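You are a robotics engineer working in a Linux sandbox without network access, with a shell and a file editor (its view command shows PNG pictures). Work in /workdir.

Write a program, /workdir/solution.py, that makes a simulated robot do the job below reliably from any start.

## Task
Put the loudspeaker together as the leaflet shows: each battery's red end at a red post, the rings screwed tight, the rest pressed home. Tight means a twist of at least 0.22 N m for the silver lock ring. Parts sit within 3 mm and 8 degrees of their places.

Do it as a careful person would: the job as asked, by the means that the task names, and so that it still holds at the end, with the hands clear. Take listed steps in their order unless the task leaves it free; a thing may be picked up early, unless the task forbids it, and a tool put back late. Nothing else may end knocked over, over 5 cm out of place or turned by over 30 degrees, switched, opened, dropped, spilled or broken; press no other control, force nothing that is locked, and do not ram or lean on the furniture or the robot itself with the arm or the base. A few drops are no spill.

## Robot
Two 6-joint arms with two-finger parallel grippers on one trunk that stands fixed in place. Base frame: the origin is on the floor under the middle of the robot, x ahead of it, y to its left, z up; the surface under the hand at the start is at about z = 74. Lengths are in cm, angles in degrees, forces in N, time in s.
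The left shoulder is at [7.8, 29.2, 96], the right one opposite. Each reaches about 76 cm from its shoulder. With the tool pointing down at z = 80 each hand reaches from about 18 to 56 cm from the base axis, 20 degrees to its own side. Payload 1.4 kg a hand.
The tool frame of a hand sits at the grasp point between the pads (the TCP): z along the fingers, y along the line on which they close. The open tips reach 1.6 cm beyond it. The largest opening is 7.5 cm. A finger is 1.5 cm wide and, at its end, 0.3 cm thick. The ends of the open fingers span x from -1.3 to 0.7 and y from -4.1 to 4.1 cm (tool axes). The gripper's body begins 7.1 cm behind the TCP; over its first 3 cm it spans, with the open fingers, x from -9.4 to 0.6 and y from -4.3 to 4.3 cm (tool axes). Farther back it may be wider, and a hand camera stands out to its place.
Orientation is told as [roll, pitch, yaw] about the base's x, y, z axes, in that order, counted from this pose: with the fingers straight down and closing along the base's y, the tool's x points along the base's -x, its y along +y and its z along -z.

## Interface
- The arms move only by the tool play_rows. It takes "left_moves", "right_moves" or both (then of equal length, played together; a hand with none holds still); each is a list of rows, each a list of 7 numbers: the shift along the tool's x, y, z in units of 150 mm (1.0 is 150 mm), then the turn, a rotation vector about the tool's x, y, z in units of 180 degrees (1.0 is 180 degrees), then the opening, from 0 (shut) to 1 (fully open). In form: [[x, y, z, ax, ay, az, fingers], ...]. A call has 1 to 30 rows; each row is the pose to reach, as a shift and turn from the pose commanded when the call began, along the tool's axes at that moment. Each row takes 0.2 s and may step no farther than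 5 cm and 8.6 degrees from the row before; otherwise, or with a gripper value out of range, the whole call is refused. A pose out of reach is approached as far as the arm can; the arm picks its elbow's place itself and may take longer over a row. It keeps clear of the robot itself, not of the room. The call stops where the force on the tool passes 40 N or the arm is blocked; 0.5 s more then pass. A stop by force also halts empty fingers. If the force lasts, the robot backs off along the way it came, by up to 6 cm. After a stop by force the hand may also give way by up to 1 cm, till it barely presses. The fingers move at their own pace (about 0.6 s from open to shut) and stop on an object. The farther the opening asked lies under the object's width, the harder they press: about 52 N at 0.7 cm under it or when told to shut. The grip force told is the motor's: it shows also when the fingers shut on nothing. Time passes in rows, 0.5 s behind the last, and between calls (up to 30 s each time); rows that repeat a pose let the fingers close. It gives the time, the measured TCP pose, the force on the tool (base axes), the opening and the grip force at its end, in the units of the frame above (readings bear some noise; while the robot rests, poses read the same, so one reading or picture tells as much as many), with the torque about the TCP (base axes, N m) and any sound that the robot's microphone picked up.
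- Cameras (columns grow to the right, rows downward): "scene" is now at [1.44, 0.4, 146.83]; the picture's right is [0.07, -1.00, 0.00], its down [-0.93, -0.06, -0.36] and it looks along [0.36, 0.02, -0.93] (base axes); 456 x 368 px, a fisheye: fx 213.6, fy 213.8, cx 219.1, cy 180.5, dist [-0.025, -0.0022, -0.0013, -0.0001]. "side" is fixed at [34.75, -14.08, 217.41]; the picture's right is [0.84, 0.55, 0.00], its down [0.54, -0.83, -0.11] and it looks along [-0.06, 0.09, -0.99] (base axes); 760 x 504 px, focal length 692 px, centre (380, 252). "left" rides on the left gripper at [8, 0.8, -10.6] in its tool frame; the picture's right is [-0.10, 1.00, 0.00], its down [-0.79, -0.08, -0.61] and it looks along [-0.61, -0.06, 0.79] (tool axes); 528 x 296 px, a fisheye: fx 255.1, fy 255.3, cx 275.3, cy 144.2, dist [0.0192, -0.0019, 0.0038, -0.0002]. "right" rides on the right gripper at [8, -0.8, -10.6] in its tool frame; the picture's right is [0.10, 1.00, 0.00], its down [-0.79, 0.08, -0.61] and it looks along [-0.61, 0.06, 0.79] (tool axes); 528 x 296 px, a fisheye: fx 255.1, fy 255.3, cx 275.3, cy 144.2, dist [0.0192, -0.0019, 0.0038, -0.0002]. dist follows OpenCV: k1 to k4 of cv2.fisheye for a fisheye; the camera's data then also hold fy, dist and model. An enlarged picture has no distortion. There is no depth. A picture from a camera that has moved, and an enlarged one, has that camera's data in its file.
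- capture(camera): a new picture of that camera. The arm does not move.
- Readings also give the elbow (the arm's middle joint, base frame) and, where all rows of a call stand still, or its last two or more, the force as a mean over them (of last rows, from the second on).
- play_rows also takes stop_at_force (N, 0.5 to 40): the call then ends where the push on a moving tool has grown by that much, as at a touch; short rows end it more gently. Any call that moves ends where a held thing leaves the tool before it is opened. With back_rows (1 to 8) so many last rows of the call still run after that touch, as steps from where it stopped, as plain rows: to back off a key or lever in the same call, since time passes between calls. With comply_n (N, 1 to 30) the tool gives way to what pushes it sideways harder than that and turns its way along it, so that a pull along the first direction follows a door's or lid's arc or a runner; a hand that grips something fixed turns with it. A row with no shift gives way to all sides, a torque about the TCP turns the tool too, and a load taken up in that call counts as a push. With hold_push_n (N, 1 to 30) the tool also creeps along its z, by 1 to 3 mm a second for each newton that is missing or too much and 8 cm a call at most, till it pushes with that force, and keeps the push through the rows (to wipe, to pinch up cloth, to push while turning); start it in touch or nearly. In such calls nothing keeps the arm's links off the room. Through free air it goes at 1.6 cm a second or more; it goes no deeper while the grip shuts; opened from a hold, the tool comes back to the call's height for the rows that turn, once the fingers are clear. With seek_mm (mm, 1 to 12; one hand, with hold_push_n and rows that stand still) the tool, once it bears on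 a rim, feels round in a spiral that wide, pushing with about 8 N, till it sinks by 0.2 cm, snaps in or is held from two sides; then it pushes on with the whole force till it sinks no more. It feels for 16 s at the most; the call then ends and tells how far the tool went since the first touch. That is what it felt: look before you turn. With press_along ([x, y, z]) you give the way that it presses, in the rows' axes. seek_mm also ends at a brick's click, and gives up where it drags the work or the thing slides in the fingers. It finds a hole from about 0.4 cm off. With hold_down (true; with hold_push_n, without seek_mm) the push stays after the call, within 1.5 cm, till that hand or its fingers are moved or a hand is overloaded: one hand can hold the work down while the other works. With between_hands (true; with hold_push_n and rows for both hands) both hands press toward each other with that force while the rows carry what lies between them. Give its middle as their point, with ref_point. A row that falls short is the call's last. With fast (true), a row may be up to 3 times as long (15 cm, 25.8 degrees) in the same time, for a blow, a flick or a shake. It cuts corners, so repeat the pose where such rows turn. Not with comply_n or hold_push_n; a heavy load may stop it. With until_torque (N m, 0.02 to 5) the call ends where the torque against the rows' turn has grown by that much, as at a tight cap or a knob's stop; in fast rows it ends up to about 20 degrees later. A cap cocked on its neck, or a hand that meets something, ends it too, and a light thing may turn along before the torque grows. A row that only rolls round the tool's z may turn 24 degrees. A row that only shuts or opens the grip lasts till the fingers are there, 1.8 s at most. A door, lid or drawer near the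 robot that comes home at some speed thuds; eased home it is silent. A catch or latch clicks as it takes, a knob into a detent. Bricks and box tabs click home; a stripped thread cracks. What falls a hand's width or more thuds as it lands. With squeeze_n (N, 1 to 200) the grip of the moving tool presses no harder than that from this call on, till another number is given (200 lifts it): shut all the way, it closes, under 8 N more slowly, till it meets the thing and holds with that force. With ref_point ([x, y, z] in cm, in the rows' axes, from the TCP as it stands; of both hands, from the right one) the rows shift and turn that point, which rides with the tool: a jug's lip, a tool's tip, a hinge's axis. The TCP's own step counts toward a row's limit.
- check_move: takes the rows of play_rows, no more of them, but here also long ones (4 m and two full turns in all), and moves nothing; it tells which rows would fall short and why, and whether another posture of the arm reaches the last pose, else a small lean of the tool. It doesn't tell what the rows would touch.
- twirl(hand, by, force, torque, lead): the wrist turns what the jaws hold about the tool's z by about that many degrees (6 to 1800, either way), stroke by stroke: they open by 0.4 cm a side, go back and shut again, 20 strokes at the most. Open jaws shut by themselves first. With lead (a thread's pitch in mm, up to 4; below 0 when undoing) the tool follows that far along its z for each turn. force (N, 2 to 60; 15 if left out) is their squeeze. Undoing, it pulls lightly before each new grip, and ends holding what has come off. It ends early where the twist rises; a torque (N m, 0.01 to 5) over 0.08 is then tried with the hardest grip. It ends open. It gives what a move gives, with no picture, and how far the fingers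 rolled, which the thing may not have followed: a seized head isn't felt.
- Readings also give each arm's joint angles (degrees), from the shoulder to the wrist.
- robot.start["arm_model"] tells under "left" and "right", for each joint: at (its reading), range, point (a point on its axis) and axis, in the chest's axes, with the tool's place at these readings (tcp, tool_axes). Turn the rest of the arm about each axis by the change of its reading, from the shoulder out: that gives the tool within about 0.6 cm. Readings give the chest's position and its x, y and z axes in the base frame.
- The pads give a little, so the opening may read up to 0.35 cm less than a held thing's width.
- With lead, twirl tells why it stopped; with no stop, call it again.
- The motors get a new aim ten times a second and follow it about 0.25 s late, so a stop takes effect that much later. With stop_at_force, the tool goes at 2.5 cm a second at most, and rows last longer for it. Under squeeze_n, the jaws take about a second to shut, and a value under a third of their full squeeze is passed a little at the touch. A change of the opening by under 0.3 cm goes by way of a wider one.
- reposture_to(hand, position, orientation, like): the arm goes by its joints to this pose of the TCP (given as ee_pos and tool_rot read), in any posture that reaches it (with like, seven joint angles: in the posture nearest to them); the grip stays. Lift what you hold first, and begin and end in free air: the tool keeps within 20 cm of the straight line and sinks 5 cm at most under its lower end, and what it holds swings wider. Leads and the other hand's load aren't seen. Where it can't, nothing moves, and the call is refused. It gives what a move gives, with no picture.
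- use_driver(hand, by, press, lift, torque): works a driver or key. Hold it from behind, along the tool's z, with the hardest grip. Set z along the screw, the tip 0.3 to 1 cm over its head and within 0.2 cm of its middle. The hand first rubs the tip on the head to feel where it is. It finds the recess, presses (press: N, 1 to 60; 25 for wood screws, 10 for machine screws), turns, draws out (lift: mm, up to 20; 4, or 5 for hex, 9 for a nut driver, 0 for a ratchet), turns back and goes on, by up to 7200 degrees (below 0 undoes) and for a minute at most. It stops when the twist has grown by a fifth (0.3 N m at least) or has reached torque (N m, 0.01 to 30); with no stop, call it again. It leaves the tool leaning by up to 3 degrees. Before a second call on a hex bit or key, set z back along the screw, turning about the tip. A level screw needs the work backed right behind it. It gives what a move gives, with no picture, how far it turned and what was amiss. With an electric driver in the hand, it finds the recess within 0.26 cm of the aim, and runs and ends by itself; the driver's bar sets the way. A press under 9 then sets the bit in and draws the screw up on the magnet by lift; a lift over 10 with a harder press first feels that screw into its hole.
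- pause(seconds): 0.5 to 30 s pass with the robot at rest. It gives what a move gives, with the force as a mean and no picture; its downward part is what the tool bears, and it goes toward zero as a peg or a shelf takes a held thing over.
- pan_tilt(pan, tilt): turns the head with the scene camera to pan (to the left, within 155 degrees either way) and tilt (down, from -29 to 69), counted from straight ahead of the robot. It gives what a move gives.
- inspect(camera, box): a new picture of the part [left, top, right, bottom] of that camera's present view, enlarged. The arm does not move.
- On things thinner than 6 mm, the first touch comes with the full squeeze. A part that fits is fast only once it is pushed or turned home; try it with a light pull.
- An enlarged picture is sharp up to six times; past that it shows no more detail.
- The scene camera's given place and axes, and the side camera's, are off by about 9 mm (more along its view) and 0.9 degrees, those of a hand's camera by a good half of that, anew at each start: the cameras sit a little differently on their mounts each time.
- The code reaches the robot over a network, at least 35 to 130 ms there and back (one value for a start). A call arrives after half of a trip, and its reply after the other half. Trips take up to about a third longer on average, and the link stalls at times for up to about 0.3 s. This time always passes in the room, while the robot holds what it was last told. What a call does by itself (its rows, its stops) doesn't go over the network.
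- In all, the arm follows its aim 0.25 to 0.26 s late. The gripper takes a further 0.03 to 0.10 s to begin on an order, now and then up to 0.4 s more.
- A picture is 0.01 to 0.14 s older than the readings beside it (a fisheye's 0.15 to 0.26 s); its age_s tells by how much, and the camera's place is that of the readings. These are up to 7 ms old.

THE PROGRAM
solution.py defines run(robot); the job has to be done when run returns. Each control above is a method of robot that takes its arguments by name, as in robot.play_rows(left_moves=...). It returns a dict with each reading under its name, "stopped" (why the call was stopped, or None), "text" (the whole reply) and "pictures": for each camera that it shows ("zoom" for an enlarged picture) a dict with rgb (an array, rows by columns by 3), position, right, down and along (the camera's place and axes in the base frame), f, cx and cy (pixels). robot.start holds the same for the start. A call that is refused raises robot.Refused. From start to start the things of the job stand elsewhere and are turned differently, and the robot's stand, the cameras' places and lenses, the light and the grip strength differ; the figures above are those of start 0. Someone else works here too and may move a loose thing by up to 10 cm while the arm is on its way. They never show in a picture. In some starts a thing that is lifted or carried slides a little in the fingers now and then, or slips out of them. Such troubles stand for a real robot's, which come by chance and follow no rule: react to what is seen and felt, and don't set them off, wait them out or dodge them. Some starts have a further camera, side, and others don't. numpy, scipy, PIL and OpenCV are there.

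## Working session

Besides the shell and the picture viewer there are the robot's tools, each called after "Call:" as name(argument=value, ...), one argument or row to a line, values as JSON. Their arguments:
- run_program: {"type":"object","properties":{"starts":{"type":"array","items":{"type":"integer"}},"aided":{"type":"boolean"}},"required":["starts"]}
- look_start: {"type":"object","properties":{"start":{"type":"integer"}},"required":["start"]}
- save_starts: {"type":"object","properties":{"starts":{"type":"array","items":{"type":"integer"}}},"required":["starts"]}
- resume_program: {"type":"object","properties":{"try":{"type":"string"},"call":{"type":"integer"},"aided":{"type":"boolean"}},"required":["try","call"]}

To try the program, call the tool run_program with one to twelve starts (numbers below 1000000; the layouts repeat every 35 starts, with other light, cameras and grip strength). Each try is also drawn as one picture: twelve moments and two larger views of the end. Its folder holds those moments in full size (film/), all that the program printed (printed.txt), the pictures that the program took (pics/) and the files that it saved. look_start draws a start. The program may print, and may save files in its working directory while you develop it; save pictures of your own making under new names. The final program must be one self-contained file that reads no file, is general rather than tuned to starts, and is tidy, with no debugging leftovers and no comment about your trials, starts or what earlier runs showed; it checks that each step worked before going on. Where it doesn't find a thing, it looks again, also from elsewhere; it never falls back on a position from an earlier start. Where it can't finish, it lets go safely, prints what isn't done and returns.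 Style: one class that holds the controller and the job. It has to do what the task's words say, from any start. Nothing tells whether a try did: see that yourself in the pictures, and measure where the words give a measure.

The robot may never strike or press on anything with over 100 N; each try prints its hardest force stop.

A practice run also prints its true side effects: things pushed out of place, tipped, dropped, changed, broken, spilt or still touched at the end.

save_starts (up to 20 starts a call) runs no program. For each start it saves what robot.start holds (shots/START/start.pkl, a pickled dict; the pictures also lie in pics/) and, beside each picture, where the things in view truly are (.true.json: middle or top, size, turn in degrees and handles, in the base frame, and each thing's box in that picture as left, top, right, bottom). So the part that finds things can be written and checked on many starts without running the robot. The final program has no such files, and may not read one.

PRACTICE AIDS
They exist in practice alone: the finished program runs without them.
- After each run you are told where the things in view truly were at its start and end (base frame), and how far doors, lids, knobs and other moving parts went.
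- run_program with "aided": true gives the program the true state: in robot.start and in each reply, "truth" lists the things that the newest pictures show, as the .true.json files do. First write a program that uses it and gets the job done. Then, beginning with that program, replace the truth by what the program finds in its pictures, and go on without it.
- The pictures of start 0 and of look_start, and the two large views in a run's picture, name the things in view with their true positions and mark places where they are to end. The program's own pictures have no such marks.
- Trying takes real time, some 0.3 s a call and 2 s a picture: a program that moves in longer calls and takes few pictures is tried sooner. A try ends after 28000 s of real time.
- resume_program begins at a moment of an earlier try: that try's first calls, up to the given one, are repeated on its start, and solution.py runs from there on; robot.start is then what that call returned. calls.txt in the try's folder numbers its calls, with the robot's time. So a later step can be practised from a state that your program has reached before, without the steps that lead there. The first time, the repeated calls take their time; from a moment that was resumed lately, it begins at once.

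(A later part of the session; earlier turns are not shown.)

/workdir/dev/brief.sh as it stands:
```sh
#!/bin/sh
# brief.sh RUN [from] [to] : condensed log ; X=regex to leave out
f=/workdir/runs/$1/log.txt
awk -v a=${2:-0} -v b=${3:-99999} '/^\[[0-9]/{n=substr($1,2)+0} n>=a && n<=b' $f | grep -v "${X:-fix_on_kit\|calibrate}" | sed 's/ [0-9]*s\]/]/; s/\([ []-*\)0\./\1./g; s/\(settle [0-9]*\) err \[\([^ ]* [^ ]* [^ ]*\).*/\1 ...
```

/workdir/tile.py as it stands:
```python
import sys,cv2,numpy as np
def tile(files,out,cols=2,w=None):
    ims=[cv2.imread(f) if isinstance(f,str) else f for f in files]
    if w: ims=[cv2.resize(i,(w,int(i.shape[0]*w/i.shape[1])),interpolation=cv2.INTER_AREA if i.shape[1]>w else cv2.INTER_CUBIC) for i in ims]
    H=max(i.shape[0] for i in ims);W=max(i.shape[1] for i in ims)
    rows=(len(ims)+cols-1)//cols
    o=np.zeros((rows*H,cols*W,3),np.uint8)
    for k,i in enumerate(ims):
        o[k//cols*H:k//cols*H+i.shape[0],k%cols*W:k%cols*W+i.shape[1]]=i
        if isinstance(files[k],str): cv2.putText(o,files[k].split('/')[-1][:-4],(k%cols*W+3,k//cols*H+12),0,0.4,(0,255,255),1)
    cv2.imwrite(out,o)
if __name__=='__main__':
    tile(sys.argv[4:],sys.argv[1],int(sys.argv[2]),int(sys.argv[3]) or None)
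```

```bash
cd /workdir; cat src/55_survey.py; sed -n 1,285p src/40_survey.py
```

```text
    # ------------------------------------------------------------ looking with the head

    def head_view(self, point, radius):
        """An enlarged picture round a point, with the robot's own platform masked."""
        head = self.head
        local = apply(inverse(head.correction @ view_of(head.lens).pose), point)
        box = zoom_box(head.lens, local, radius / length(local), 76)
        view = view_of(self.robot.inspect(camera='scene', box=box)['pictures']['zoom'])
        view.image *= head.gains
        view.pose = head.correction @ view.pose
        mask_convex(view, [PLATFORM], 6)
        return view

    def find_case(self):
        """Finds the case, and corrects the head camera so that the case stands level on the mat."""
        self.note(self.robot.pan_tilt(pan=0, tilt=60))
        lens = self.robot.capture(camera='scene')['pictures']['scene']
        self.head = head = Record(lens=lens, correction=np.eye(4), gains=np.ones(3, np.float32))
        image, seen = plan_view([self.head_view((50, 0, MAT), 36)])
        dark = seen & (image.max(2) < 0.55 * np.median(image.max(2)[seen]))
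        edges_at = edge_source([(shape_of('case'), np.eye(4))])
        for point in peaks(cv2.blur(dark.astype(np.float32), (int(22 / STEP), int(6 / STEP))), 3, 3):
            view, middle = self.head_view(point, 16), shift(point[0], point[1], MAT)
            guesses = [middle @ shift(0, 0, rise) @ turn(Z, yaw) for rise in (0, -2, 2) for yaw in range(-12, 13, 2)]
            spread = covariance((3, 3, 1.5), (0.9, 0.9, 6))
            fit = max((fit_pose(view, edges_at, guess, spread, 0.35, prior=middle) for guess in
                       search_pose(view, edges_at, guesses, (0, 0, 0), 13, 4, 0.15)[:4]), key=lambda fit: fit.merit)
            if fit.support > 0.65:
                pose = shift(*fit.pose[:2, 3], MAT) @ turn(Z, heading(fit.pose[:3, 0]))
                head.correction, head.gains = pose @ inverse(fit.pose), balance(view, fit.pose)
                self.case = new_thing('case', pose)
                self.things = [self.case]
                return
        raise Setback('the case is not found')

    def bench_views(self):
        return [self.head_view(apply(self.case.pose, (-6, y, 0)), 21) for y in (-30, 0, 30)]

    def missing(self, kind):
        return len(PARTS[kind].seats) - sum(thing.kind == kind for thing in self.things)

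    def doubts(self, kind, place):
        """How often in this step a part was sought in vain at a place."""
        return sum(name == kind and length(point - place) < 2 for name, point in self.doubted)

    def on_bench(self, points):
        """Which points lie where a part can be."""
        ahead, aside, up = np.moveaxis(apply(inverse(self.case.pose), points), -1, 0)
        return (self.ground[cells_of(points)] < MAT + 4) & (ahead > TABLE_EDGE) & (np.abs(aside) < 48) & (up < 9)

    def search(self, views, kind, on_case=False):
        """Fits of the parts of a kind that some views show on the bench or on the case."""
        shape, heights = shape_of(kind), self.resting_heights()
        views = [seen_from(view, view.pose) for view in views]
        screens = [thing for thing in self.seated() if on_case and thing.kind != kind]
        for view in views:
            mask_convex(view, [apply(thing.pose, shape_of(thing.kind).specks) for thing in self.things
                               if not any(thing is screen for screen in screens)], 2)
        if on_case:
            places = apply(self.case.pose, [(0, y, 3.5) for y in np.arange(-10.5, 11, 3.5)])
        else:
            places = likely_places(views, kind, self.on_bench(PLAN_GRID))
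        fits = []
        for rank, place in enumerate(places):
            view = max(views, key=lambda view: inset(view, place))
            if inset(view, place) > 0 and sum(fit.merit > 0.78 for fit in fits) < self.missing(kind):
                fit = recognise(view, kind, place, 2.8 if on_case else 1.0 + 0.4 * shape.radius, heights, screens)
                fit.middle = apply(fit.pose, shape.middle)
                fit.merit -= (0.08 if on_case else 0.015 * max(0, rank - 1)) + 0.6 * max(0.0, 0.45 - fit.share)
                doubts = self.doubts(kind, fit.middle)
                fit.merit = max(fit.merit - 0.17 * doubts, 0.61 * (fit.merit > 0.76 and doubts < 3))
                fit.merit *= self.on_bench(fit.middle)
                twins = [other for other in fits if length(other.middle - fit.middle) < 2]
                fits = [other for other in fits if length(other.middle - fit.middle) >= 2]
                fits.append(max([fit, *twins], key=lambda fit: fit.merit))
        return fits

    def adopt(self, kind, fits, least=0.5, doubt=0.22):
        """Adds the best of some fits to the known things."""
        for fit in sorted(fits, key=lambda fit: -fit.merit)[:self.missing(kind)]:
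            if fit.merit > least:
                self.things.append(new_thing(kind, fit.pose, lying_spread(kind, fit.pose, self.resting_heights(), doubt)))

    def search_bench(self, views, kinds=CLEAREST_FIRST, wanted=None):
        """Finds the missing parts on the bench; a wanted kind that may have been dropped also on the case."""
        for kind in kinds:
            if self.missing(kind):
                fits = self.search(views, kind)
                if kind in self.handled & {wanted} and sum(fit.merit > 0.72 for fit in fits) < self.missing(kind):
                    fits += self.search([self.head_view(self.case.pose[:3, 3], 15)], kind, on_case=True)
                self.adopt(kind, fits)

    def still_there(self, views, thing):
        view = max(views, key=lambda view: inset(view, middle_of(thing)))
        edges_at = part_edges(thing.kind, thing.pose, [self.case])
        fit = fit_pose(view, edges_at, thing.pose, covariance(0.15, 2), 0.2, shape_of(thing.kind).middle)
        return judged(view, thing.kind, fit).merit > 0.6

    def out_of_sight(self, eye, thing):
        """Tells whether the assembly hides much of a loose part of which nothing has cast doubt."""
        points = apply(thing.pose, shape_of(thing.kind).specks)
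        hidden = barred(self.seated(), points, unit(eye - points))
        return self.from_case(thing)[0] > 3 and hidden.mean() > 0.35 and not self.doubts(thing.kind, middle_of(thing))

    def survey(self, wanted):
        """Looks anew at where the loose parts lie, and ever harder for a wanted kind."""
        views = self.bench_views()
        kept = [thing for thing in self.things if thing.seated or self.out_of_sight(views[0].pose[:3, 3], thing)]
        self.things = kept + [thing for thing in self.things if all(thing is not other for other in kept)
                              and thing.kind != wanted and self.still_there(views, thing)]
        self.search_bench(views, wanted=wanted)
        if not self.loose(wanted):
            self.things = kept
            self.search_bench(views, (wanted, *CLEAREST_FIRST))
        self.remap()
        if not self.loose(wanted):
            self.search_with_hands(wanted)
        if not self.loose(wanted):
            self.doubted = []

    def search_with_hands(self, kind):
        """Looks for a part from the arms' side, where the head may not see it."""
        for arm in self.arms:
            self.engage(arm)
            side = SIDES[arm.name]
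            for ahead, aside in (-18, 30), (-18, 8), (0, 4), (2, 24):
                point = apply(self.case.pose, (ahead, aside * side, 0))
                bearing, tilt = heading(point - [6, 30 * side, 0]), np.interp(point[0], (25, 60), (25, 40))
                goal = shift(max(point[0] - 3, 30), point[1], MAT + 15) @ tool_attitude(bearing / 2, tilt)
                self.travel(arm, self.raised(arm, goal, 0))
                view = self.hand_view(arm, point, 20)
                view.pose = true_tool(arm) @ arm.mount
                self.adopt(kind, self.search([view], kind, ahead == 0 and kind in self.handled), 0.58, 0.7)
                if self.loose(kind):
                    self.remap()
                    return

    def forget(self, thing):
        self.things = [other for other in self.things if other is not thing]

    def seated(self):
        return [thing for thing in self.things if thing.seated]

    def loose(self, kind):
        return [thing for thing in self.things if thing.kind == kind and not thing.seated]

    def from_case(self, thing):
        return apply(inverse(self.case.pose), middle_of(thing))

    def battery_seat(self, view, seat):
        """A battery's seat, turned so that its red end points to the bay's red post."""
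        middle = apply(seat, shape_of('battery').middle)
        red = colour_maps(view.image, False)[RED]
        post = box_corners((-0.4, 0.4), (-0.15, 0.15), (0.0, 0.5))
        ahead, behind = (sample(red, project(view, middle + way * 3.4 * seat[:3, 2] + filled(post, 0.1))[None]).mean()
                         for way in (1, -1))
        return seat if ahead >= behind else shift(middle) @ turn(Z, 180) @ shift(-middle) @ seat

    def resting_heights(self):
        """The heights of the bench and the assembly, without their narrow ridges."""
        heights = self.ground.copy()
        for thing in self.seated():
            points = apply(thing.pose, shape_of(thing.kind).skin)
            np.maximum.at(heights, cells_of(points), points[:, 2])
        return -widened(-heights, 0.25)


# ---------------------------------------------------------------- recognising parts

HUES = {TEAL: (185, 22, 0.22), BLUE: (227, 16, 0.1), PURPLE: (265, 18, 0.22), RED: (2, 12, 0.38),
        ORANGE: (25, 11, 0.3), YELLOW: (48, 11, 0.42)}
CLEAREST_FIRST = 'baffle', 'battery', 'bumper', 'board', 'grille', 'woofer', 'ring', 'knob', 'tweeter', 'tube'
FLAT_KINDS = 'ring', 'grille'
PLATFORM = box_corners((5, PLATFORM_FRONT), (-44, 44), (80, PLATFORM_TOP))
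STEP = 0.25
PLAN_GRID = np.stack(np.meshgrid(np.arange(12, 88, STEP), np.arange(-62, 62, STEP), [MAT + 0.4], indexing='ij'), -1)[:, :, 0]


def balance(view, case):
    """The gains that give the mat round the case its usual colour in a view."""
    spots = [(x, y, 0) for x in range(-14, 7) for y in range(-20, 21) if abs(x) > 4 or abs(y) > 13]
    pixels = project(view, apply(case, spots))[None]
    colours = sample(view.image, pixels)[sample(view.usable, pixels, 0) > 0.99]
    level = np.median(colours / colours.sum(1, keepdims=True), 0) * np.percentile(colours.sum(1), 70)
    return (PALETTE[GROUND] / level).astype(np.float32)


def colour_maps(image, with_glare=True):
    """For each colour of the palette, where a balanced picture shows it."""
    hue, saturation, value = cv2.split(cv2.cvtColor(image, cv2.COLOR_RGB2HSV))
    maps = np.zeros((len(PALETTE),) + hue.shape, np.float32)
    for colour, (middle, half, least) in HUES.items():
        maps[colour] = (np.abs(wrap(hue - middle)) < half) & (saturation > least)
    glare = ((value - 225) / 25).clip(0, 0.7) * (saturation < 0.3)
    plain = 1 - maps.max(0) * (value > 50) * (saturation > 0.33)
    maps = np.maximum(maps, glare * with_glare)
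    maps[DARK] = ((140 - value) / 40).clip(0, 1) * plain - (1 - plain) * (value > 110)
    maps[LIGHT], maps[METAL] = plain * (value / 80).clip(0, 1), plain
    return maps


def slide_colours(patch, maps, shape, pose, margin):
    """The share of a model's picture that has the right colour, for every shift of it."""
    half = shape.radius * patch.f / length(apply(pose, shape.middle) - patch.pose[:3, 3])
    steps = np.linspace(-half, half, 26)
    pixels = np.stack(np.meshgrid(steps, steps), -1).reshape(-1, 2) + project(patch, apply(pose, shape.middle))
    into = inverse(pose)
    colours = cast(shape, apply(into, patch.pose[:3, 3]), sight_lines(patch, pixels) @ into[:3, :3].T)
    pixels, colours = pixels[colours != AIR], colours[colours != AIR]
    weights = np.where(colours == METAL, 0.3, 1) / np.sqrt(np.bincount(colours)[colours])
    return slide(maps, colours, pixels, weights / weights.sum(), margin)


def resting_poses(kind, step=None):
    """The ways in which a part can lie on a flat top, with its middle at the origin."""
    spec, shape = PARTS[kind], shape_of(kind)
    lies = [turn(X, tilt) for tilt in spec.rests] + [turn(Y, 90)] * (len(spec.spins) == 2)
    return [turn(Z, bearing) @ lie @ shift(-shape.middle) for lie in lies
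            for bearing in range(0, 360 if abs(lie[2, 2]) < 0.99 else 360 // len(spec.spins),
                                 step or min(15, int(45 / shape.radius)))]


def nearest_rest(kind, pose):
    """The resting pose that is turned least from a pose."""
    return min(resting_poses(kind, 5), key=lambda rest: deviation(kind, rest, pose)[2])


def tilted(kind, pose, axis, degrees):
    return motion_about(apply(pose, shape_of(kind).middle), np.r_[0, 0, 0, unit(axis) * np.radians(degrees)]) @ pose


def leanings(kind, pose, degrees):
    return [tilted(kind, pose, turn(Z, bearing)[:3, 0], degrees) for bearing in range(0, 360, 90)]


def turned_over(kind, pose):
    return tilted(kind, pose, pose[:3, 0], 180)


def grounded(kind, pose, heights, direction=-Z):
    """The pose moved along a direction as far as the part can go without sinking into a height map."""
    poses = np.array([shift(direction * distance) @ pose for distance in np.arange(7, -9, -0.04)])
    points = shape_of(kind).points
    return poses[(gaps(heights, poses, points[::len(points) // 600 + 1]) > -0.02).argmax()]


def on_even_ground(kind, pose, heights):
    specks = apply(pose, shape_of(kind).specks)
    return np.ptp(heights[cells_of(specks[:, None] + 0.7 * np.array([X, -X, Y, -Y]))]) < 0.3


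def may_lean(kind, pose, heights):
    """A part may lean where the ground is uneven, unless it is small and stands on an end."""
    return not on_even_ground(kind, pose, heights) and (shape_of(kind).radius > 2.1 or abs(pose[2, 2]) < 0.8)


def lying_spread(kind, pose, heights, doubt):
    """The covariance of a resting part's pose: even ground fixes its height and its tilt."""
    tilt = 8 if may_lean(kind, pose, heights) else 1.5
    return covariance((doubt, doubt, 0.04) if on_even_ground(kind, pose, heights) else max(doubt, 0.5), (tilt, tilt, 5))


def part_edges(kind, pose, others, backdrop=GROUND):
    """The edge source of a part at about this pose among other things."""
    shape, middle = shape_of(kind), apply(pose, shape_of(kind).middle)
    screens = [(shape_of(t.kind), inverse(pose) @ t.pose) for t in others
               if length(middle_of(t) - middle) < shape_of(t.kind).radius + shape.radius + 1]
    return edge_source([(shape, np.eye(4))], screens, backdrop)


def barred(things, origins, directions):
    """Which rays meet one of the things."""
    met = np.zeros(len(directions), bool)
    for thing in things:
        into = inverse(thing.pose)
        met |= cast(shape_of(thing.kind), apply(into, origins), directions @ into[:3, :3].T) != AIR
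    return met


def covered(view, things, depth):
    """Where in a view the robot's platform stands in the way, or one of the things nearer than `depth`."""
    rows, columns = view.usable.shape
    grid = np.stack(np.meshgrid(np.arange(4, columns, 8), np.arange(4, rows, 8)), -1)
    eye, lines = view.pose[:3, 3], sight_lines(view, grid.reshape(-1, 2))
    distance = (PLATFORM_TOP - eye[2]) / np.minimum(lines[:, 2], -1e-3)
    hidden = (distance > 0) & (eye[0] + distance * lines[:, 0] < PLATFORM_FRONT + 0.3)
    hidden |= barred(things, eye + depth * lines, -lines)
    hidden = ndimage.binary_dilation(hidden.reshape(grid.shape[:2]))
    return cv2.resize(hidden.astype(np.float32), (columns, rows))


def evidence(view, kind, pose, others):
    """The length of edge that speaks for a pose at close sight, less what speaks against it."""
    fit = fit_pose(view, part_edges(kind, pose, others), pose, covariance(0.05, 0.5), 0.05, shape_of(kind).middle)
    return (fit.support - 0.25) * fit.length - 6 * oddness(kind, pose)


def bumper_reversed(view, pose):
    """Tells whether a bumper's slot, and the seam near its closed end, show it to lie the other way round."""
    eye = apply(inverse(pose), view.pose[:3, 3])
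    end = 3.2 * (eye[2] > 1.6)

    def colours(points, first, last):
        pixels = project(view, apply(pose, np.linspace(points + first * X, points + last * X, 40, axis=1)))
        seen = sample(view.usable, pixels, 0)[..., None] > 0.99
        return np.where(seen, sample(contrast_image(view, 0.75), pixels), np.nan).mean(1)

    def seam(height):
        grey = colours(np.outer(height + np.arange(-0.27, 0.28, 0.02), Z) + 0.8 * np.sign(eye[1]) * Y, -2.2, 2.2).mean(1)
        return (np.minimum(grey[:-10], grey[10:]) - grey[5:-5]).max().clip(0, 0.12)

    across = np.outer(np.arange(-0.4, 0.41, 0.04), Y) + end * Z
    middle, rims = colours(across, -1.5, 1.5), [colours(across, 2.1 * side, 2.5 * side) for side in (1, -1)]
    slot = np.linalg.norm(middle - np.array(rims), axis=2).min(0).max()
    by_slot = np.clip((slot - 0.35) / 0.1, -2, 4) * (1 if end else -1) * (abs(unit(eye - end * Z)[2]) > 0.25)
    by_seam = (seam(0.5) - seam(2.7)) / 0.04 * (abs(unit(eye)[1]) > 0.2)
    return np.nansum([by_slot, by_seam]) > 1


def hardly_seen(kind, fit):
    return fit.length < 1.8 * shape_of(kind).radius


def judged(view, kind, fit):
    """A fit whose merit also counts the share of the right colours and how much of the part is in sight."""
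    shape = shape_of(kind)
    patch = look_at(view, apply(fit.pose, shape.middle), shape.radius + 0.3, shape.radius / 30)
    maps = np.where(patch.usable > 0.99, colour_maps(patch.image), 0.5)
    fit.colour = float(slide_colours(patch, maps, shape, fit.pose, 0)[0, 0])
    fit.merit += 0.5 * (fit.colour - 1) - 0.3 * max(0.0, 0.6 - fit.share)
    fit.merit -= 0.3 * max(0.0, 1 - fit.length / min(5 * shape.radius, 15))
    return fit


def likely_poses(view, kind, poses, doubt, others, count):
    """The few unlike poses that match a picture best, each swung about the camera by up to `doubt` cm."""
    shape, eye = shape_of(kind), view.pose[:3, 3]
    step = 0.06 + shape.radius / 80
    patch = look_at(view, apply(poses[0], shape.middle), shape.radius + doubt + 1, step)
    edges, margin = edge_maps(patch), int(doubt / step)
    colours = np.where(patch.usable > 0.99, colour_maps(patch.image), np.float32(0.3))
    found = []
    for pose in poses:
        scores = slide_edges(patch, edges, moved_edges(part_edges(kind, pose, others), pose, eye), margin)
        scores += 0.3 * slide_colours(patch, colours, shape, pose, margin)
        row, column = np.unravel_index(scores.argmax(), scores.shape)
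        line = sight_lines(patch, patch.centre + [column - margin, row - margin])
        found.append((scores.max(), shift(eye) @ swing(patch.pose[:3, 2], line) @ shift(-eye) @ pose))
    kept = []
    for _, pose in sorted(found, key=lambda item: -item[0]):
        new_rest = all(abs(pose[2, 2] - other[2, 2]) > 0.2 for other in kept)
        if new_rest or (len(kept) < count and all(apart(pose, other)[1] > 25 for other in kept)):
            kept.append(pose)
    return kept


def oddness(kind, pose):
    """What it counts against a pose that the part is not in its usual attitude."""
    degrees = abs(angle(pose[:3, 2], Z) - PARTS[kind].rests[0])
    return 0.05 * round(degrees / 100 + 0.1) + 0.15 * (kind in FLAT_KINDS and 40 < degrees < 140)


def recognise(view, kind, point, doubt, heights, others):
    """The best fit of a part that rests somewhere near a point."""
    shape, sight = shape_of(kind), unit(point - view.pose[:3, 3])

    def refined(pose, tilt, enough=0.0):
        pose, spread = grounded(kind, pose, heights, sight), covariance(0.4, (tilt, tilt, 8))
        fit = best_fit(view, part_edges(kind, pose, others), [pose], spread, 0.25, shape.middle, pose, enough)
        fit.pose, fit.tilt = grounded(kind, fit.pose, heights, sight), tilt
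        fit.merit -= oddness(kind, fit.pose)
        return judged(view, kind, fit)

    poses = [shift(point) @ pose for pose in resting_poses(kind)]
    fits = [refined(pose, 1.5) for pose in likely_poses(view, kind, poses, doubt, others, 3)]
    for fit in sorted(fits, key=lambda fit: -fit.merit)[:2]:
        if fit.merit > 0.25 and may_lean(kind, fit.pose, heights):
            leaning = likely_poses(view, kind, leanings(kind, fit.pose, min(20, 70 / shape.radius)), 0.6, others, 2)
            fits += [refined(pose, 10) for pose in [fit.pose, *leaning]]
    fits += [refined(fit.pose, fit.tilt, 0.85) for fit in sorted(fits, key=lambda fit: -fit.merit)[:2] if fit.merit > 0.45]
    return max(fits, key=lambda fit: fit.merit)


def inset(view, point):
    """How far a point lies inside a picture, in pixels."""
    pixel = project(view, point)
    return np.minimum(pixel, np.array(view.usable.shape[::-1]) - pixel).min(-1)


def plan_view(views):
    """The bench as seen from straight above, and where it is in view."""
    image, best = np.zeros(PLAN_GRID.shape, np.float32), np.zeros(PLAN_GRID.shape[:2])
    for view in views:
        pixels = project(view, PLAN_GRID)
        merit = inset(view, PLAN_GRID) * (sample(view.usable, pixels, 0) > 0.99)
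        image[merit > best] = sample(cv2.GaussianBlur(view.image, (0, 0), 0.8), pixels)[merit > best]
        best = np.maximum(best, merit)
    return image, best > 0


def peaks(values, radius, count):
    """The points of the plan view at which values form the clearest spots of about this radius."""
    sigma = 0.6 * radius / STEP
    xx, yy, xy = (ndimage.gaussian_filter(values.astype(np.float32), sigma, order) for order in ((2, 0), (0, 2), (1, 1)))
    spots = -(xx + yy) / 2 - 0.9 * np.hypot((xx - yy) / 2, xy)
    tops = np.argwhere((spots == ndimage.maximum_filter(spots, int(3 * sigma))) & (spots > 0.03 * spots.max()))
    return [PLAN_GRID[tuple(top)] for top in tops[np.argsort(-spots[tuple(tops.T)])][:count]]


def likely_places(views, kind, allowed):
    """Where the part's colours show, or for a colourless part, where there are curved edges."""
    image, seen = plan_view(views)
    marks = PARTS[kind].marks
    if marks:
        values = sum(colour_maps(image, False)[mark].clip(0) * (0.3 if mark == DARK else 1) for mark in marks)
        values = ndimage.median_filter(values, min(9, int(0.55 * shape_of(kind).radius / STEP)))
    else:
        values = np.sqrt(cv2.cornerMinEigenVal(contrast_scale(image).mean(2), 5).clip(0))
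        seen = ndimage.binary_erosion(seen, iterations=4)
    return peaks(values * seen * allowed, 0.7 * shape_of(kind).radius, 10)


def leaflet_foot(views, case):
    """The frame, x pointing away, of the dark line on which the leaflet leans behind the case."""
    grey = contrast_scale(plan_view(views)[0]).mean(2)
    ridge = np.minimum(np.roll(grey, 3, 0), np.roll(grey, -3, 0)) - grey
    yaws = np.arange(-15, 15.1, 0.5)
    lines = [case @ shift(x, 0, 0) @ turn(Z, yaw) for x in np.arange(10, 26, STEP) for yaw in yaws]

    def darkness(lines, spots):
        points = np.array([apply(line, np.outer(spots, Y)) for line in lines])
        return sample(ridge, ((points - PLAN_GRID[0, 0]) / STEP)[..., 1::-1])

    strength = np.percentile(darkness(lines, np.arange(-12, 12.1)), 35, axis=1)
    near = (strength >= 0.6 * strength.max()).argmax()
    line = lines[near + strength[near:near + 3 * len(yaws)].argmax()]
    lines = [line @ shift(0, y, 0) for y in range(-14, 15)]
    return lines[darkness(lines, np.arange(-LEAFLET, LEAFLET)).clip(0, strength.max()).mean(1).argmax()]


def ground_map(case, leaflet):
    """Heights of the table and of what is fixed round the jig: mat, part stands, trays and leaflet."""
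    cells = np.stack(np.meshgrid(*map(np.arange, MAP_SIZE), indexing='ij'), -1)
    points = np.dstack([(cells + 0.5) * CELL + MAP_CORNER, np.zeros(MAP_SIZE)])
    x, y, _ = np.moveaxis(apply(inverse(case), points), -1, 0)
    ground = np.full(MAP_SIZE, TABLE, np.float32)
    for (near, far), (inner, outer), top in FIXTURES:
        ground[(x > near) & (x < far) & (np.abs(y) >= inner) & (np.abs(y) < outer)] = MAT + top
    behind, aside, _ = np.moveaxis(apply(inverse(leaflet), points), -1, 0)
    return np.maximum(ground, (TABLE + (3 * behind + 1).clip(0, 30)) * (np.abs(aside) < LEAFLET + 1.5)).astype(np.float32)
```

```bash
cd /workdir; W=190 X="calibrate\|fix_on_kit\|settle\|bear" dev/brief.sh 021_start36 725 1110 | grep -v "observe.* 1\.[0-9]*\] tilt" | cut -c1-175
```

```text
[727] observe #202 sup .68 m .68/1 OFF [.14 .24 .35 .24 -.47 .09] T [.2 .3 .37] tilt 1 yaw 49.0
[731] measure_seated #204 sup .32 m .31/9 X
[731] PRINT Setback: the grille is not in its place.
[739] search_bench missing [] 
[739] survey grille [array([.3, -6.4, 6.])] cpu 18
[739] choose right cost 16.8 w 4.7 final from [.3 -6.4 6.] tilt 13 pick lean 41 roll 6 yaw 60 place lean 30 roll 0 yaw 50 cpu 0
[742] fix_on_thing #205 sup .81 m .72/44 grille change [-.19 .28 .18 -.03 -1.36 -.05] tilt 14 T [.04 -.25 .19] tilt 14 yaw 44.0
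[744] fix_on_thing #206 sup .72 m .71/7 grille change [.1 -.15 -.16 .07 -.13 .01] tilt 14 T [.03 -.22 .19] tilt 14 yaw 44.0
[752] fix_in_hand #207 sup .65 m .62/11 grille w 4.61 change [.23 .02 -.27 4.66 1.23 -8.46]
[752] pick right cost 18.6 w 4.7 final from [.2 -6.1 6.] tilt 14 pick lean 44 roll 3 yaw 70 place lean 30 roll 0 yaw 50
[759] observe #211 sup .74 m .74/1 OFF [.24 .16 1.02 1.77 .71 .74] T [.2 .1 .87] tilt 2 yaw 21.0
[764] observe #213 sup .79 m .79/1 OFF [.01 .14 .98 1.72 1.32 .86] T [-. .1 .87] tilt 2 yaw 21.0
[780] observe #217 sup .79 m .79/1 OFF [-.17 .01 .33 .17 .29 -.18] T [-.1 . .37] tilt 1 yaw 20.0
[784] measure_seated #219 sup .35 m .32/9 X
[784] PRINT Setback: the grille is not in its place.
[788] renew_command right after 37 moved [-.01 .06 -.24 .38 . .]
[793] search_bench missing [] 
[793] survey grille [array([-.3, -6.7, 6.])] cpu 15
[793] press_plan left 3.8 lean 40 roll 0 yaw -40
[793] press_plan right 4.4 lean 40 roll 0 yaw -30
[796] measure_seated #221 sup .55 m .53/21 grille [.1 .02 14.] snapped False T [-.3 .6 .27] tilt 13 yaw 15.0
[796] press_plan left 1.8 lean 40 roll 0 yaw -40
[796] press_plan right 4.4 lean 40 roll 0 yaw -30
[813] measure_seated #224 sup .34 m .32/9 X
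[813] PRINT Setback: the grille is not in its place.
[817] renew_command left after 24 moved [-.01 -.03 -1.01 .56 . -.]
[822] search_bench missing [] 
[822] survey grille [array([-.5, -6.5, 5.9])] cpu 15
[822] choose right cost 19.1 w 4.7 final from [-.5 -6.5 5.9] tilt 15 pick lean 28 roll 5 yaw -22 place lean 42 roll 0 yaw 80 cpu 0
[824] fix_on_thing #225 sup .74 m .73/43 grille change [-.16 -.06 -.15 -.81 -1.14 .63] tilt 14 T [-.2 .18 .11] tilt 15 yaw 17.0
[826] fix_on_thing #226 sup .73 m .72/7 grille change [.04 .12 -.12 -.32 -. -.02] tilt 14 T [-.19 .17 .1] tilt 15 yaw 17.0
[835] fix_in_hand #227 sup .66 m .60/11 grille w 4.65 change [-.58 .01 -.06 7.15 -3.59 -13.]
[835] pick right cost 17.3 w 4.7 final from [-.5 -6.6 6.1] tilt 14 pick lean 23 roll 6 yaw -22 place lean 36 roll 0 yaw -20
[847] observe #233 sup .74 m .73/1 OFF [.13 .39 .68 1. -.58 -.1] T [.2 .5 .67] tilt 1 yaw 18.0
[865] observe #239 sup .74 m .74/1 OFF [.15 .37 .68 .84 -1.02 -.4] T [.2 .4 .67] tilt 1 yaw 18.0
[881] observe #245 sup .72 m .72/1 OFF [.18 .32 .76 .77 -.56 -.13] T [.2 .4 .77] tilt 1 yaw 18.0
[906] observe #253 sup .75 m .74/1 OFF [.21 .05 .83 .04 -.95 -.47] T [.3 .1 .87] tilt 1 yaw 18.0
[920] observe #259 sup .82 m .82/1 OFF [.11 .31 1. .35 -.02 .01] T [.1 .4 .97] tilt 0 yaw 18.0
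[927] observe #261 sup .72 m .72/1 OFF [.32 .25 .69 .36 -.7 -.36] T [.4 .3 .67] tilt 0 yaw 18.0
[942] observe #265 sup .71 m .71/1 OFF [-.04 .22 .87 .48 -.47 -.11] T [-. .3 .87] tilt 0 yaw 18.0
[943] PRINT Setback: the grille does not go in.
[957] fix_on_thing #266 sup .68 m .60/11 grille change [-2.82 1.19 -.95 -4.95 -32.2 -155.88] tilt 7 T [.1 .25 -.31] tilt 180 yaw -66.0
[957] put_down done at [-17. -23.4 2.8] tilt 78 lean -41 roll -16 yaw 106
[961] search_bench missing [] WRONG grille [-18.8 -20.7 .6] d .2 tilt 2/180
[961] survey grille [array([-18.8, -20.7, .6])] cpu 2
[961] choose right cost 17.8 w 4.7 final from [-18.8 -20.7 .6] tilt 2 pick lean 36 roll 2 yaw 50 place lean 36 roll 0 yaw 70 cpu 0
[963] fix_on_thing #267 sup .73 m .72/43 grille change [-.13 .1 .39 1.26 -.07 -1.19] tilt 0 T [.06 -.26 .13] tilt 180 yaw -66.0
[965] fix_on_thing #268 sup .76 m .76/2 grille change [.1 -.1 -.07 -.09 -.05 -.08] tilt 0 T [.06 -.24 .13] tilt 180 yaw -66.0
[973] fix_in_hand #269 sup .70 m .70/11 grille w 4.59 change [-.15 -.03 -.04 .32 -.53 -.14]
[973] pick right cost 18.8 w 4.7 final from [-18.7 -20.5 .4] tilt 0 pick lean 36 roll 0 yaw 61 place lean 36 roll 0 yaw 70
[977] fix_in_hand #270 sup .78 m .78/1 grille w 4.59 change [-. -. -.03 -.01 .65 -.32]
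[989] observe #276 sup .89 m .88/1 OFF [.07 .1 .05 .43 -.22 .15] T [.1 . .07] tilt 179 yaw -57.0
[993] measure_seated #278 sup .76 m .75/4 grille [.14 -.01 .81] snapped False T [.1 . -.03] tilt 180 yaw -57.0
[993] press_plan left 5.0 lean 45 roll 0 yaw 0
[993] press_plan right 2.8 lean 40 roll 0 yaw 80
[994] renew_command right after 13 moved [-.02 -.01 -.39 .42 -. -.]
[1007] measure_seated #281 sup .79 m .77/4 grille [.16 -.01 .61] snapped False T [.1 . -.03] tilt 180 yaw -57.0
[1007] press_plan left 5.0 lean 45 roll 0 yaw 0
[1007] press_plan right 2.7 lean 40 roll 0 yaw 80
[1017] measure_seated #284 sup .81 m .79/4 grille [.17 -.03 .58] snapped False T [.1 . -.03] tilt 180 yaw -57.0
[1017] PRINT Setback: the grille has not snapped in.
[1022] choose left cost 25.5 w 4.7 final from [.1 -7. 5.8] tilt 1 pick lean 48 roll -1 yaw 10 place lean 48 roll 0 yaw 0 cpu 3
[1024] fix_on_thing #285 sup .92 m .92/2 grille change [.11 -.2 .11 -.65 .57 .14] tilt 0 T [-.07 .02 .11] tilt 180 yaw -57.0
[1026] fix_on_thing #286 sup .87 m .86/2 grille change [-.14 .15 .02 -.07 .06 .05] tilt 0 T [-.08 .01 .1] tilt 180 yaw -57.0
[1032] pick X
[1032] PRINT Setback: the grip on the grille missed.
[1036] press_plan left 5.6 lean 45 roll 0 yaw -70
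[1036] press_plan right 5.9 lean 10 roll -16 yaw 117
[1040] measure_seated #288 sup .89 m .89/4 grille [.05 . .41] snapped False T [.1 . -.03] tilt 180 yaw -57.0
[1040] press_plan left 4.0 lean 45 roll 0 yaw -70
[1040] press_plan right 6.0 lean 10 roll -16 yaw 117
[1056] measure_seated #291 sup .89 m .87/4 grille [.12 .04 .5] snapped False T [.1 . -.03] tilt 180 yaw -57.0
[1056] press_plan left 4.0 lean 45 roll 0 yaw -70
[1056] press_plan right 6.0 lean 10 roll -16 yaw 117
[1057] renew_command left after 14 moved [.01 -.09 -.68 .42 . .]
[1070] measure_seated #294 sup .87 m .87/4 grille [.09 .05 .35] snapped False T [.1 . -.03] tilt 180 yaw -57.0
[1070] PRINT Setback: the grille has not snapped in.
[1075] choose right cost 27.3 w 4.7 final from [.1 -7.1 5.9] tilt 0 pick lean 30 roll 0 yaw 51 place lean 30 roll 0 yaw 40 cpu 3
[1077] fix_on_thing #295 sup .83 m .83/31 grille change [-.05 -.08 .27 34.65 -.19 59.99] tilt 0 T [-.14 -.04 .12] tilt 180 yaw -57.0
[1079] fix_on_thing #296 sup .82 m .80/2 grille change [-.07 .28 -.03 .02 .1 -.25] tilt 0 T [-.12 -.07 .12] tilt 180 yaw -57.0
[1088] pick X
[1088] PRINT Setback: the grip on the grille missed.
[1092] renew_command right after 15 moved [.06 .04 -.39 .29 .02 -.]
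[1093] press_plan left 8.1 lean 40 roll 0 yaw -20
[1093] press_plan right 5.9 lean 10 roll -16 yaw 117
[1096] measure_seated #298 sup .74 m .74/4 grille [. -.05 1.19] snapped False T [.1 . -.03] tilt 180 yaw -57.0
[1096] press_plan left 8.1 lean 40 roll 0 yaw -20
[1096] press_plan right 4.0 lean 10 roll -16 yaw 117
[1109] measure_seated #301 sup .74 m .73/4 grille [.05 -.04 1.32] snapped False T [-. . -.03] tilt 180 yaw -55.0
[1109] press_plan left 8.1 lean 40 roll 0 yaw -20
[1109] press_plan right 4.0 lean 10 roll -16 yaw 117
```

```bash
cd /workdir; W=230 X="calibrate\|fix_on_kit\|settle\|bear\|search_bench" dev/brief.sh 021_start42 780 860 | head -40; echo; W=200 X="calibrate\|fix_on_kit\|settle\|bear\|observe\|press_plan" dev/brief.sh 021_start47 28 175 | head -40
```

```text
[782]  !! heard: snap
[786] measure_seated #231 sup .71 m .70/4 grille [.11 -. .5] snapped True T [. . .07] tilt 0 yaw -75.0
[786] ===== STEP 9 grille real 3858 cpu 284
[786] choose X
[786] PRINT Setback: the grille cannot be gripped as it lies.
[795]  !! left hand out of reach, approached as far as the arm can: row 9 (row 9: the arm would meet the robot's body; short by 1.0 cm and 2.0 degrees)
[795] survey X
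[795] PRINT Setback: the arm was stopped.
[799] renew_command left after inf moved [.04 -.01 -1.02 .99 .13 -.11]
[805]  !! left hand out of reach, approached as far as the arm can: row 9 (row 9: the arm would meet the robot's body; short by 1.2 cm and 3.0 degrees)
[805] survey X
[805] PRINT Setback: the arm was stopped.
[809] renew_command left after inf moved [.35 .09 -.69 .62 -.16 -.21]
[815]  !! left hand out of reach, approached as far as the arm can: row 9 (row 9: the arm would meet the robot's body; short by 1.3 cm and 3.0 degrees)
[815] survey X
[815] PRINT Setback: the arm was stopped.
[819] renew_command left after inf moved [.06 -.03 -.48 .56 -.03 .01]
[824] survey grille [array([-22.5, 23.8, .1])] cpu 11
[824] choose X
[824] PRINT Setback: the grille cannot be gripped as it lies.
[829]  !! left hand out of reach, approached as far as the arm can: row 9 (row 9: the arm would meet the robot's body; short by 1.1 cm and 3.0 degrees)
[829] survey X
[829] PRINT Setback: the arm was stopped.
[833] renew_command left after inf moved [-.04 .15 -.7 .63 .04 -.01]
[839]  !! left hand out of reach, approached as far as the arm can: row 9 (row 9: the arm would meet the robot's body; short by 1.0 cm and 3.0 degrees)
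[839] survey X
[839] PRINT Setback: the arm was stopped.
[843] renew_command left after inf moved [.24 .17 -.66 .34 -.07 -.11]
[849]  !! left hand out of reach, approached as far as the arm can: row 9 (row 9: the arm would meet the robot's body; short by 1.2 cm and 3.0 degrees)
[849] survey X
[849] PRINT Setback: the arm was stopped.
[853] renew_command left after inf moved [.04 .09 -1.03 .78 -.07 -.11]
[859]  !! left hand out of reach, approached as far as the arm can: row 9 (row 9: the arm would meet the robot's body; short by 1.3 cm and 3.0 degrees)
[859] survey X
[859] PRINT Setback: the arm was stopped.

[29] ===== STEP 0 battery real 379 cpu 59
[29] choose left cost 23.1 w 1.8 STOPOVER ROUGH from [-24. 7.4 -.2] tilt 91 pick lean 10 roll -24 yaw -74 place False cpu 97
[31] fix_on_thing #10 sup .72 m .71/23 battery change [-.02 -.42 .21 .28 -1.57 .51] tilt 89 T [.2 .01 -.03] tilt 45 yaw -76.0
[33] fix_on_thing #11 sup .70 m .70/8 battery change [.1 .04 .03 -.01 -.21 -.12] tilt 89 T [.2 . -.03] tilt 45 yaw -76.0
[45] fix_in_hand #12 sup .80 m .78/5 battery w 1.67 change [.33 . -.22 .48 -.78 -.03]
[45] pick left cost 23.4 w 2.0 STOPOVER ROUGH from [-24.2 7.4 -.2] tilt 89 pick lean 2 roll -24 yaw -70 place False
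[59] fix_on_thing #13 sup .78 m .77/11 battery change [.18 -.08 -.03 .43 -1.62 .19] tilt 88 T [.17 -.15 -.] tilt 66 yaw -60.0
[59] put_down done at [-14.8 19.5 .9] tilt 90 lean -1 roll -5 yaw -61
[59] choose left cost 8.0 w 1.8 final from [-13.2 16.6 .9] tilt 88 pick lean 8 roll -0 yaw -60 place lean 6 roll -0 yaw -90 cpu 2
[61] fix_on_thing #14 sup .78 m .77/11 battery change [-.22 .1 .13 .06 .27 .27] tilt 89 T [.15 -.13 .01] tilt 66 yaw -60.0
[64] fix_on_thing #15 sup .80 m .77/1 battery change [-.03 .05 .03 -.35 -.11 -.09] tilt 89 T [.13 -.13 .02] tilt 66 yaw -60.0
[70] fix_in_hand #16 sup .77 m .76/1 battery w 1.71 change [-.11 -.02 -.07 -.01 .2 .2]
[70] pick left cost 8.0 w 1.8 final from [-13.1 16.6 .9] tilt 89 pick lean 7 roll -0 yaw -60 place lean 6 roll -0 yaw -90
[111] measure_seated #34 sup .72 m .68/4 battery [.02 .77 .46] snapped False T [. .08 .7] tilt 49 yaw -90.0
[123]  !! heard: snap
[127] measure_seated #37 sup .94 m .91/4 battery [.21 .26 .83] snapped True T [. .08 .] tilt 66 yaw -89.0
[127] ===== STEP 1 battery real 905 cpu 171
[127] choose X
[127] PRINT Setback: the battery cannot be gripped as it lies.
[137] search_bench missing [] WRONG grille [-22.3 26.4 .9] d .7 tilt 26/23
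[137] survey battery [array([-25.4, -8.6, -.2])] cpu 7
[137] choose X
[137] PRINT Setback: the battery cannot be gripped as it lies.
[141] search_bench missing [] WRONG grille [-22.3 26.4 .9] d .7 tilt 26/23
[141] survey battery [array([-25.4, -8.6, -.2])] cpu 8
[141] choose X
[141] PRINT Setback: the battery cannot be gripped as it lies.
[145] search_bench missing [] WRONG grille [-22.3 26.4 .9] d .7 tilt 26/23 | WRONG battery [-1.1 6.2 2.6] d 1.8 tilt 91/66
[145] survey battery [array([-1.1, 6.2, 2.6])] cpu 9
[145] choose right cost 17.0 w 6.2 STOPOVER ROUGH from [-1.1 6.2 2.6] tilt 91 pick lean 25 roll 7 yaw -17 place False cpu 49
[147] fix_on_thing #38 sup .79 m .72/38 battery change [.11 .88 .91 -13.62 -33.26 .07] tilt 92 T [.64 -.25 -.66] tilt 66 yaw -89.0
[147] pick None
[147] choose right cost 21.3 w 1.8 STOPOVER ROUGH from [-.6 7. 2.] tilt 92 pick lean 15 roll -15 yaw 96 place False cpu 53
[149] fix_on_thing #39 sup .92 m .85/17 battery change [.47 -.61 .25 18.34 3.65 -2.87] tilt 91 T [-.01 .01 -.63] tilt 66 yaw -89.0
[151] fix_on_thing #40 sup .88 m .79/2 battery change [.06 .4 .38 -.24 -.11 -.08] tilt 91 T [-. -.03 -.59] tilt 66 yaw -89.0
[157]  !! stopped in row 3 (right hand): the held thing left the tool; the commanded pose is now the measured one
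[159] pick X
[159] PRINT Setback: the grip on the battery missed.
[163] renew_command right after inf moved [.02 -.24 -.33 .29 .01 -.]
[168] search_bench missing ['battery'] WRONG grille [-22.3 26.4 .9] d .7 tilt 26/23
```

```bash
cd /workdir; ls runs/021_start47 | grep -v "^f[0-9]"; python3 tile.py v.png 2 760 shots/12/pics/000_scene.png shots/7/pics/000_scene.png; cat src/28_arm.py | head -80; sed -n 1,88p src/25_gripper.py | grep -n "HAND_CORNERS\|def " 
```

```text
calls.txt
film.png
joints.txt
log.txt
printed.txt
solution.py
state0.pkl
state1.pkl


# ---------------------------------------------------------------- the arms

SIDES = {'left': 1, 'right': -1}
TOOL_DOWN = np.diag([-1.0, 1, -1, 1])
WRIST = np.array([-4.4, 0, -16.63])
LINKS = [((6, 0, 96), Z), ((2, 0, 0), Y), ((0, 0, 26.4), Y), ((24.5, 0, 6), Y), ((0, 0, -7.4), X), ((0, 0, 0), Z)]
JOINT_LOW = np.array([-100, -80, -68, -176, -86, -116])
JOINT_HIGH = np.array([100, 110, 80, -4, 86, 116])
JOINT_STOPS = np.array([(-140, -87, -87, -177.6, -87.6, -117.6), (140, 117, 84.5, -2.4, 87.6, 117.6)])


def joint_frames(hand, joints):
    """The frame behind each joint, and last the tool's, for one set of angles or a stack of them."""
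    pose, frames = shift(0, 30 * SIDES[hand], 0), []
    for (link, axis), joint in zip(LINKS, np.radians(joints).T):
        cross = np.zeros((4, 4))
        cross[:3, :3] = np.cross(np.eye(3), axis)
        pose = pose @ (shift(link) + np.multiply.outer(np.sin(joint), cross)
                       + np.multiply.outer(1 - np.cos(joint), cross @ cross))
        frames.append(pose)
    return frames + [pose @ TOOL_DOWN @ shift(-WRIST)]


def forward(hand, joints):
    return joint_frames(hand, joints)[-1]


def solve_joints(hand, tools):
    """Joint angles for a tool pose or a stack of them; the elbow reads too straight where out of reach."""
    wrist = tools[..., :3, 3] + tools[..., :3, :3] @ WRIST - [6, 30 * SIDES[hand], 96]
    pan = np.arctan2(wrist[..., 1], wrist[..., 0])
    axes, cos, sin = tools[..., :3, :3] * [-1, 1, -1], np.cos(pan)[..., None], np.sin(pan)[..., None]
    out, across = cos * axes[..., 0, :] + sin * axes[..., 1, :], cos * axes[..., 1, :] - sin * axes[..., 0, :]
    pitch = np.arctan2(out[..., 2], axes[..., 2, 2])
    roll, spin = -np.arcsin(across[..., 2].clip(-1, 1)), np.arctan2(across[..., 0], across[..., 1])
    x = np.hypot(wrist[..., 0], wrist[..., 1]) - 2 + 7.4 * np.sin(pitch)
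    z = wrist[..., 2] + 7.4 * np.cos(pitch)
    upper, fore = 26.4, np.hypot(24.5, 6)
    bend = np.arccos(((x * x + z * z - upper ** 2 - fore ** 2) / (2 * upper * fore)).clip(-1, 1))
    shoulder = np.arctan2(x, z) - np.arctan2(fore * np.sin(bend), upper + fore * np.cos(bend))
    elbow = bend - np.arctan2(24.5, 6)
    return np.degrees(np.stack([pan, shoulder, elbow, pitch - shoulder - elbow, roll, spin], -1))


def read_joints(reply, hand):
    """The joint angles of a reply, refined by the tool's place, which is told more finely."""
    told, side = reply[hand + '_joint angles'], SIDES[hand]
    joints = np.array([-side * told[0], told[1], told[3] - 90, told[4] - 90, side * (told[5] - 90), side * told[6]])
    point = forward(hand, joints)[:3, 3]
    effects = np.radians(jacobian(hand, joints, point)[:3])
    return joints + effects.T @ np.linalg.solve(effects @ effects.T + 0.01 * np.eye(3), reply[hand + '_ee_pos'] - point)


def tool_attitude(yaw, tilt, roll=0.0):
    """The tool facing `yaw`, its fingers swung forward by `tilt` from straight down."""
    return turn(Z, yaw) @ turn(Y, -tilt) @ turn(X, roll) @ TOOL_DOWN


# What is unknown about an arm: joint offsets, sag under its weight, the place of its base, and a
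# remainder (shift and turn of the tool) that holds only near the present posture.
OFFSET, SAG, BASE, REMAINDER = slice(0, 6), slice(6, 12), slice(12, 15), slice(15, 21)
ERROR_SPREAD = np.r_[0.8, 0.7, 0.8, 3, 1.8, 3, 0, 0.5, 0.5, 1, 1, 0.5, 1.4, 1.4, 0.4, [0.16] * 3, [0.008] * 3]
STIFFNESS = np.radians([80, 80, 80, 10, 10, 10])
GIVE = 0.03  # cm a newton that a pushing tool reads lower than it is
MOST_WOUND = 11.0  # degrees by which a pushing tool may trail its command for long
LEARNING = np.array([0.4, 0.3, 0.3, 0.7, 0.7, 0.7])
RUN_UP = np.array([0.3, 0.85, 0.6, 0.65, 0.65, 0.65])


def burden(joints):
    """The weight that each joint bears, in rough shares."""
    shoulder, elbow, pitch = np.radians(np.cumsum(joints[..., 1:4], -1)).T
    roll, spin = np.radians(joints[..., 4:]).T
    return np.array([0 * spin, np.sin(shoulder), np.cos(elbow), -np.sin(pitch), -np.sin(roll) * np.cos(pitch),
                     np.sin(pitch) * np.sin(spin)]).T


def friction(joints):
10:def finger_edges(opening):
23:def box_corners(xs, ys, zs):
27:def gripper_pieces(opening):
38:def mask_convex(view, pieces, margin):
46:HAND_CORNERS = np.vstack([box_corners((6.6, 9.4), (-2.1, 2.1), (-9.2, -12.2)), gripper_pieces(7.5)[-1],
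51:def filled(corners, gap):
63:def gripper_points(narrow, wide):
79:def hand_points(arm, narrow, wide):
85:def depth_in_finger(points):
```

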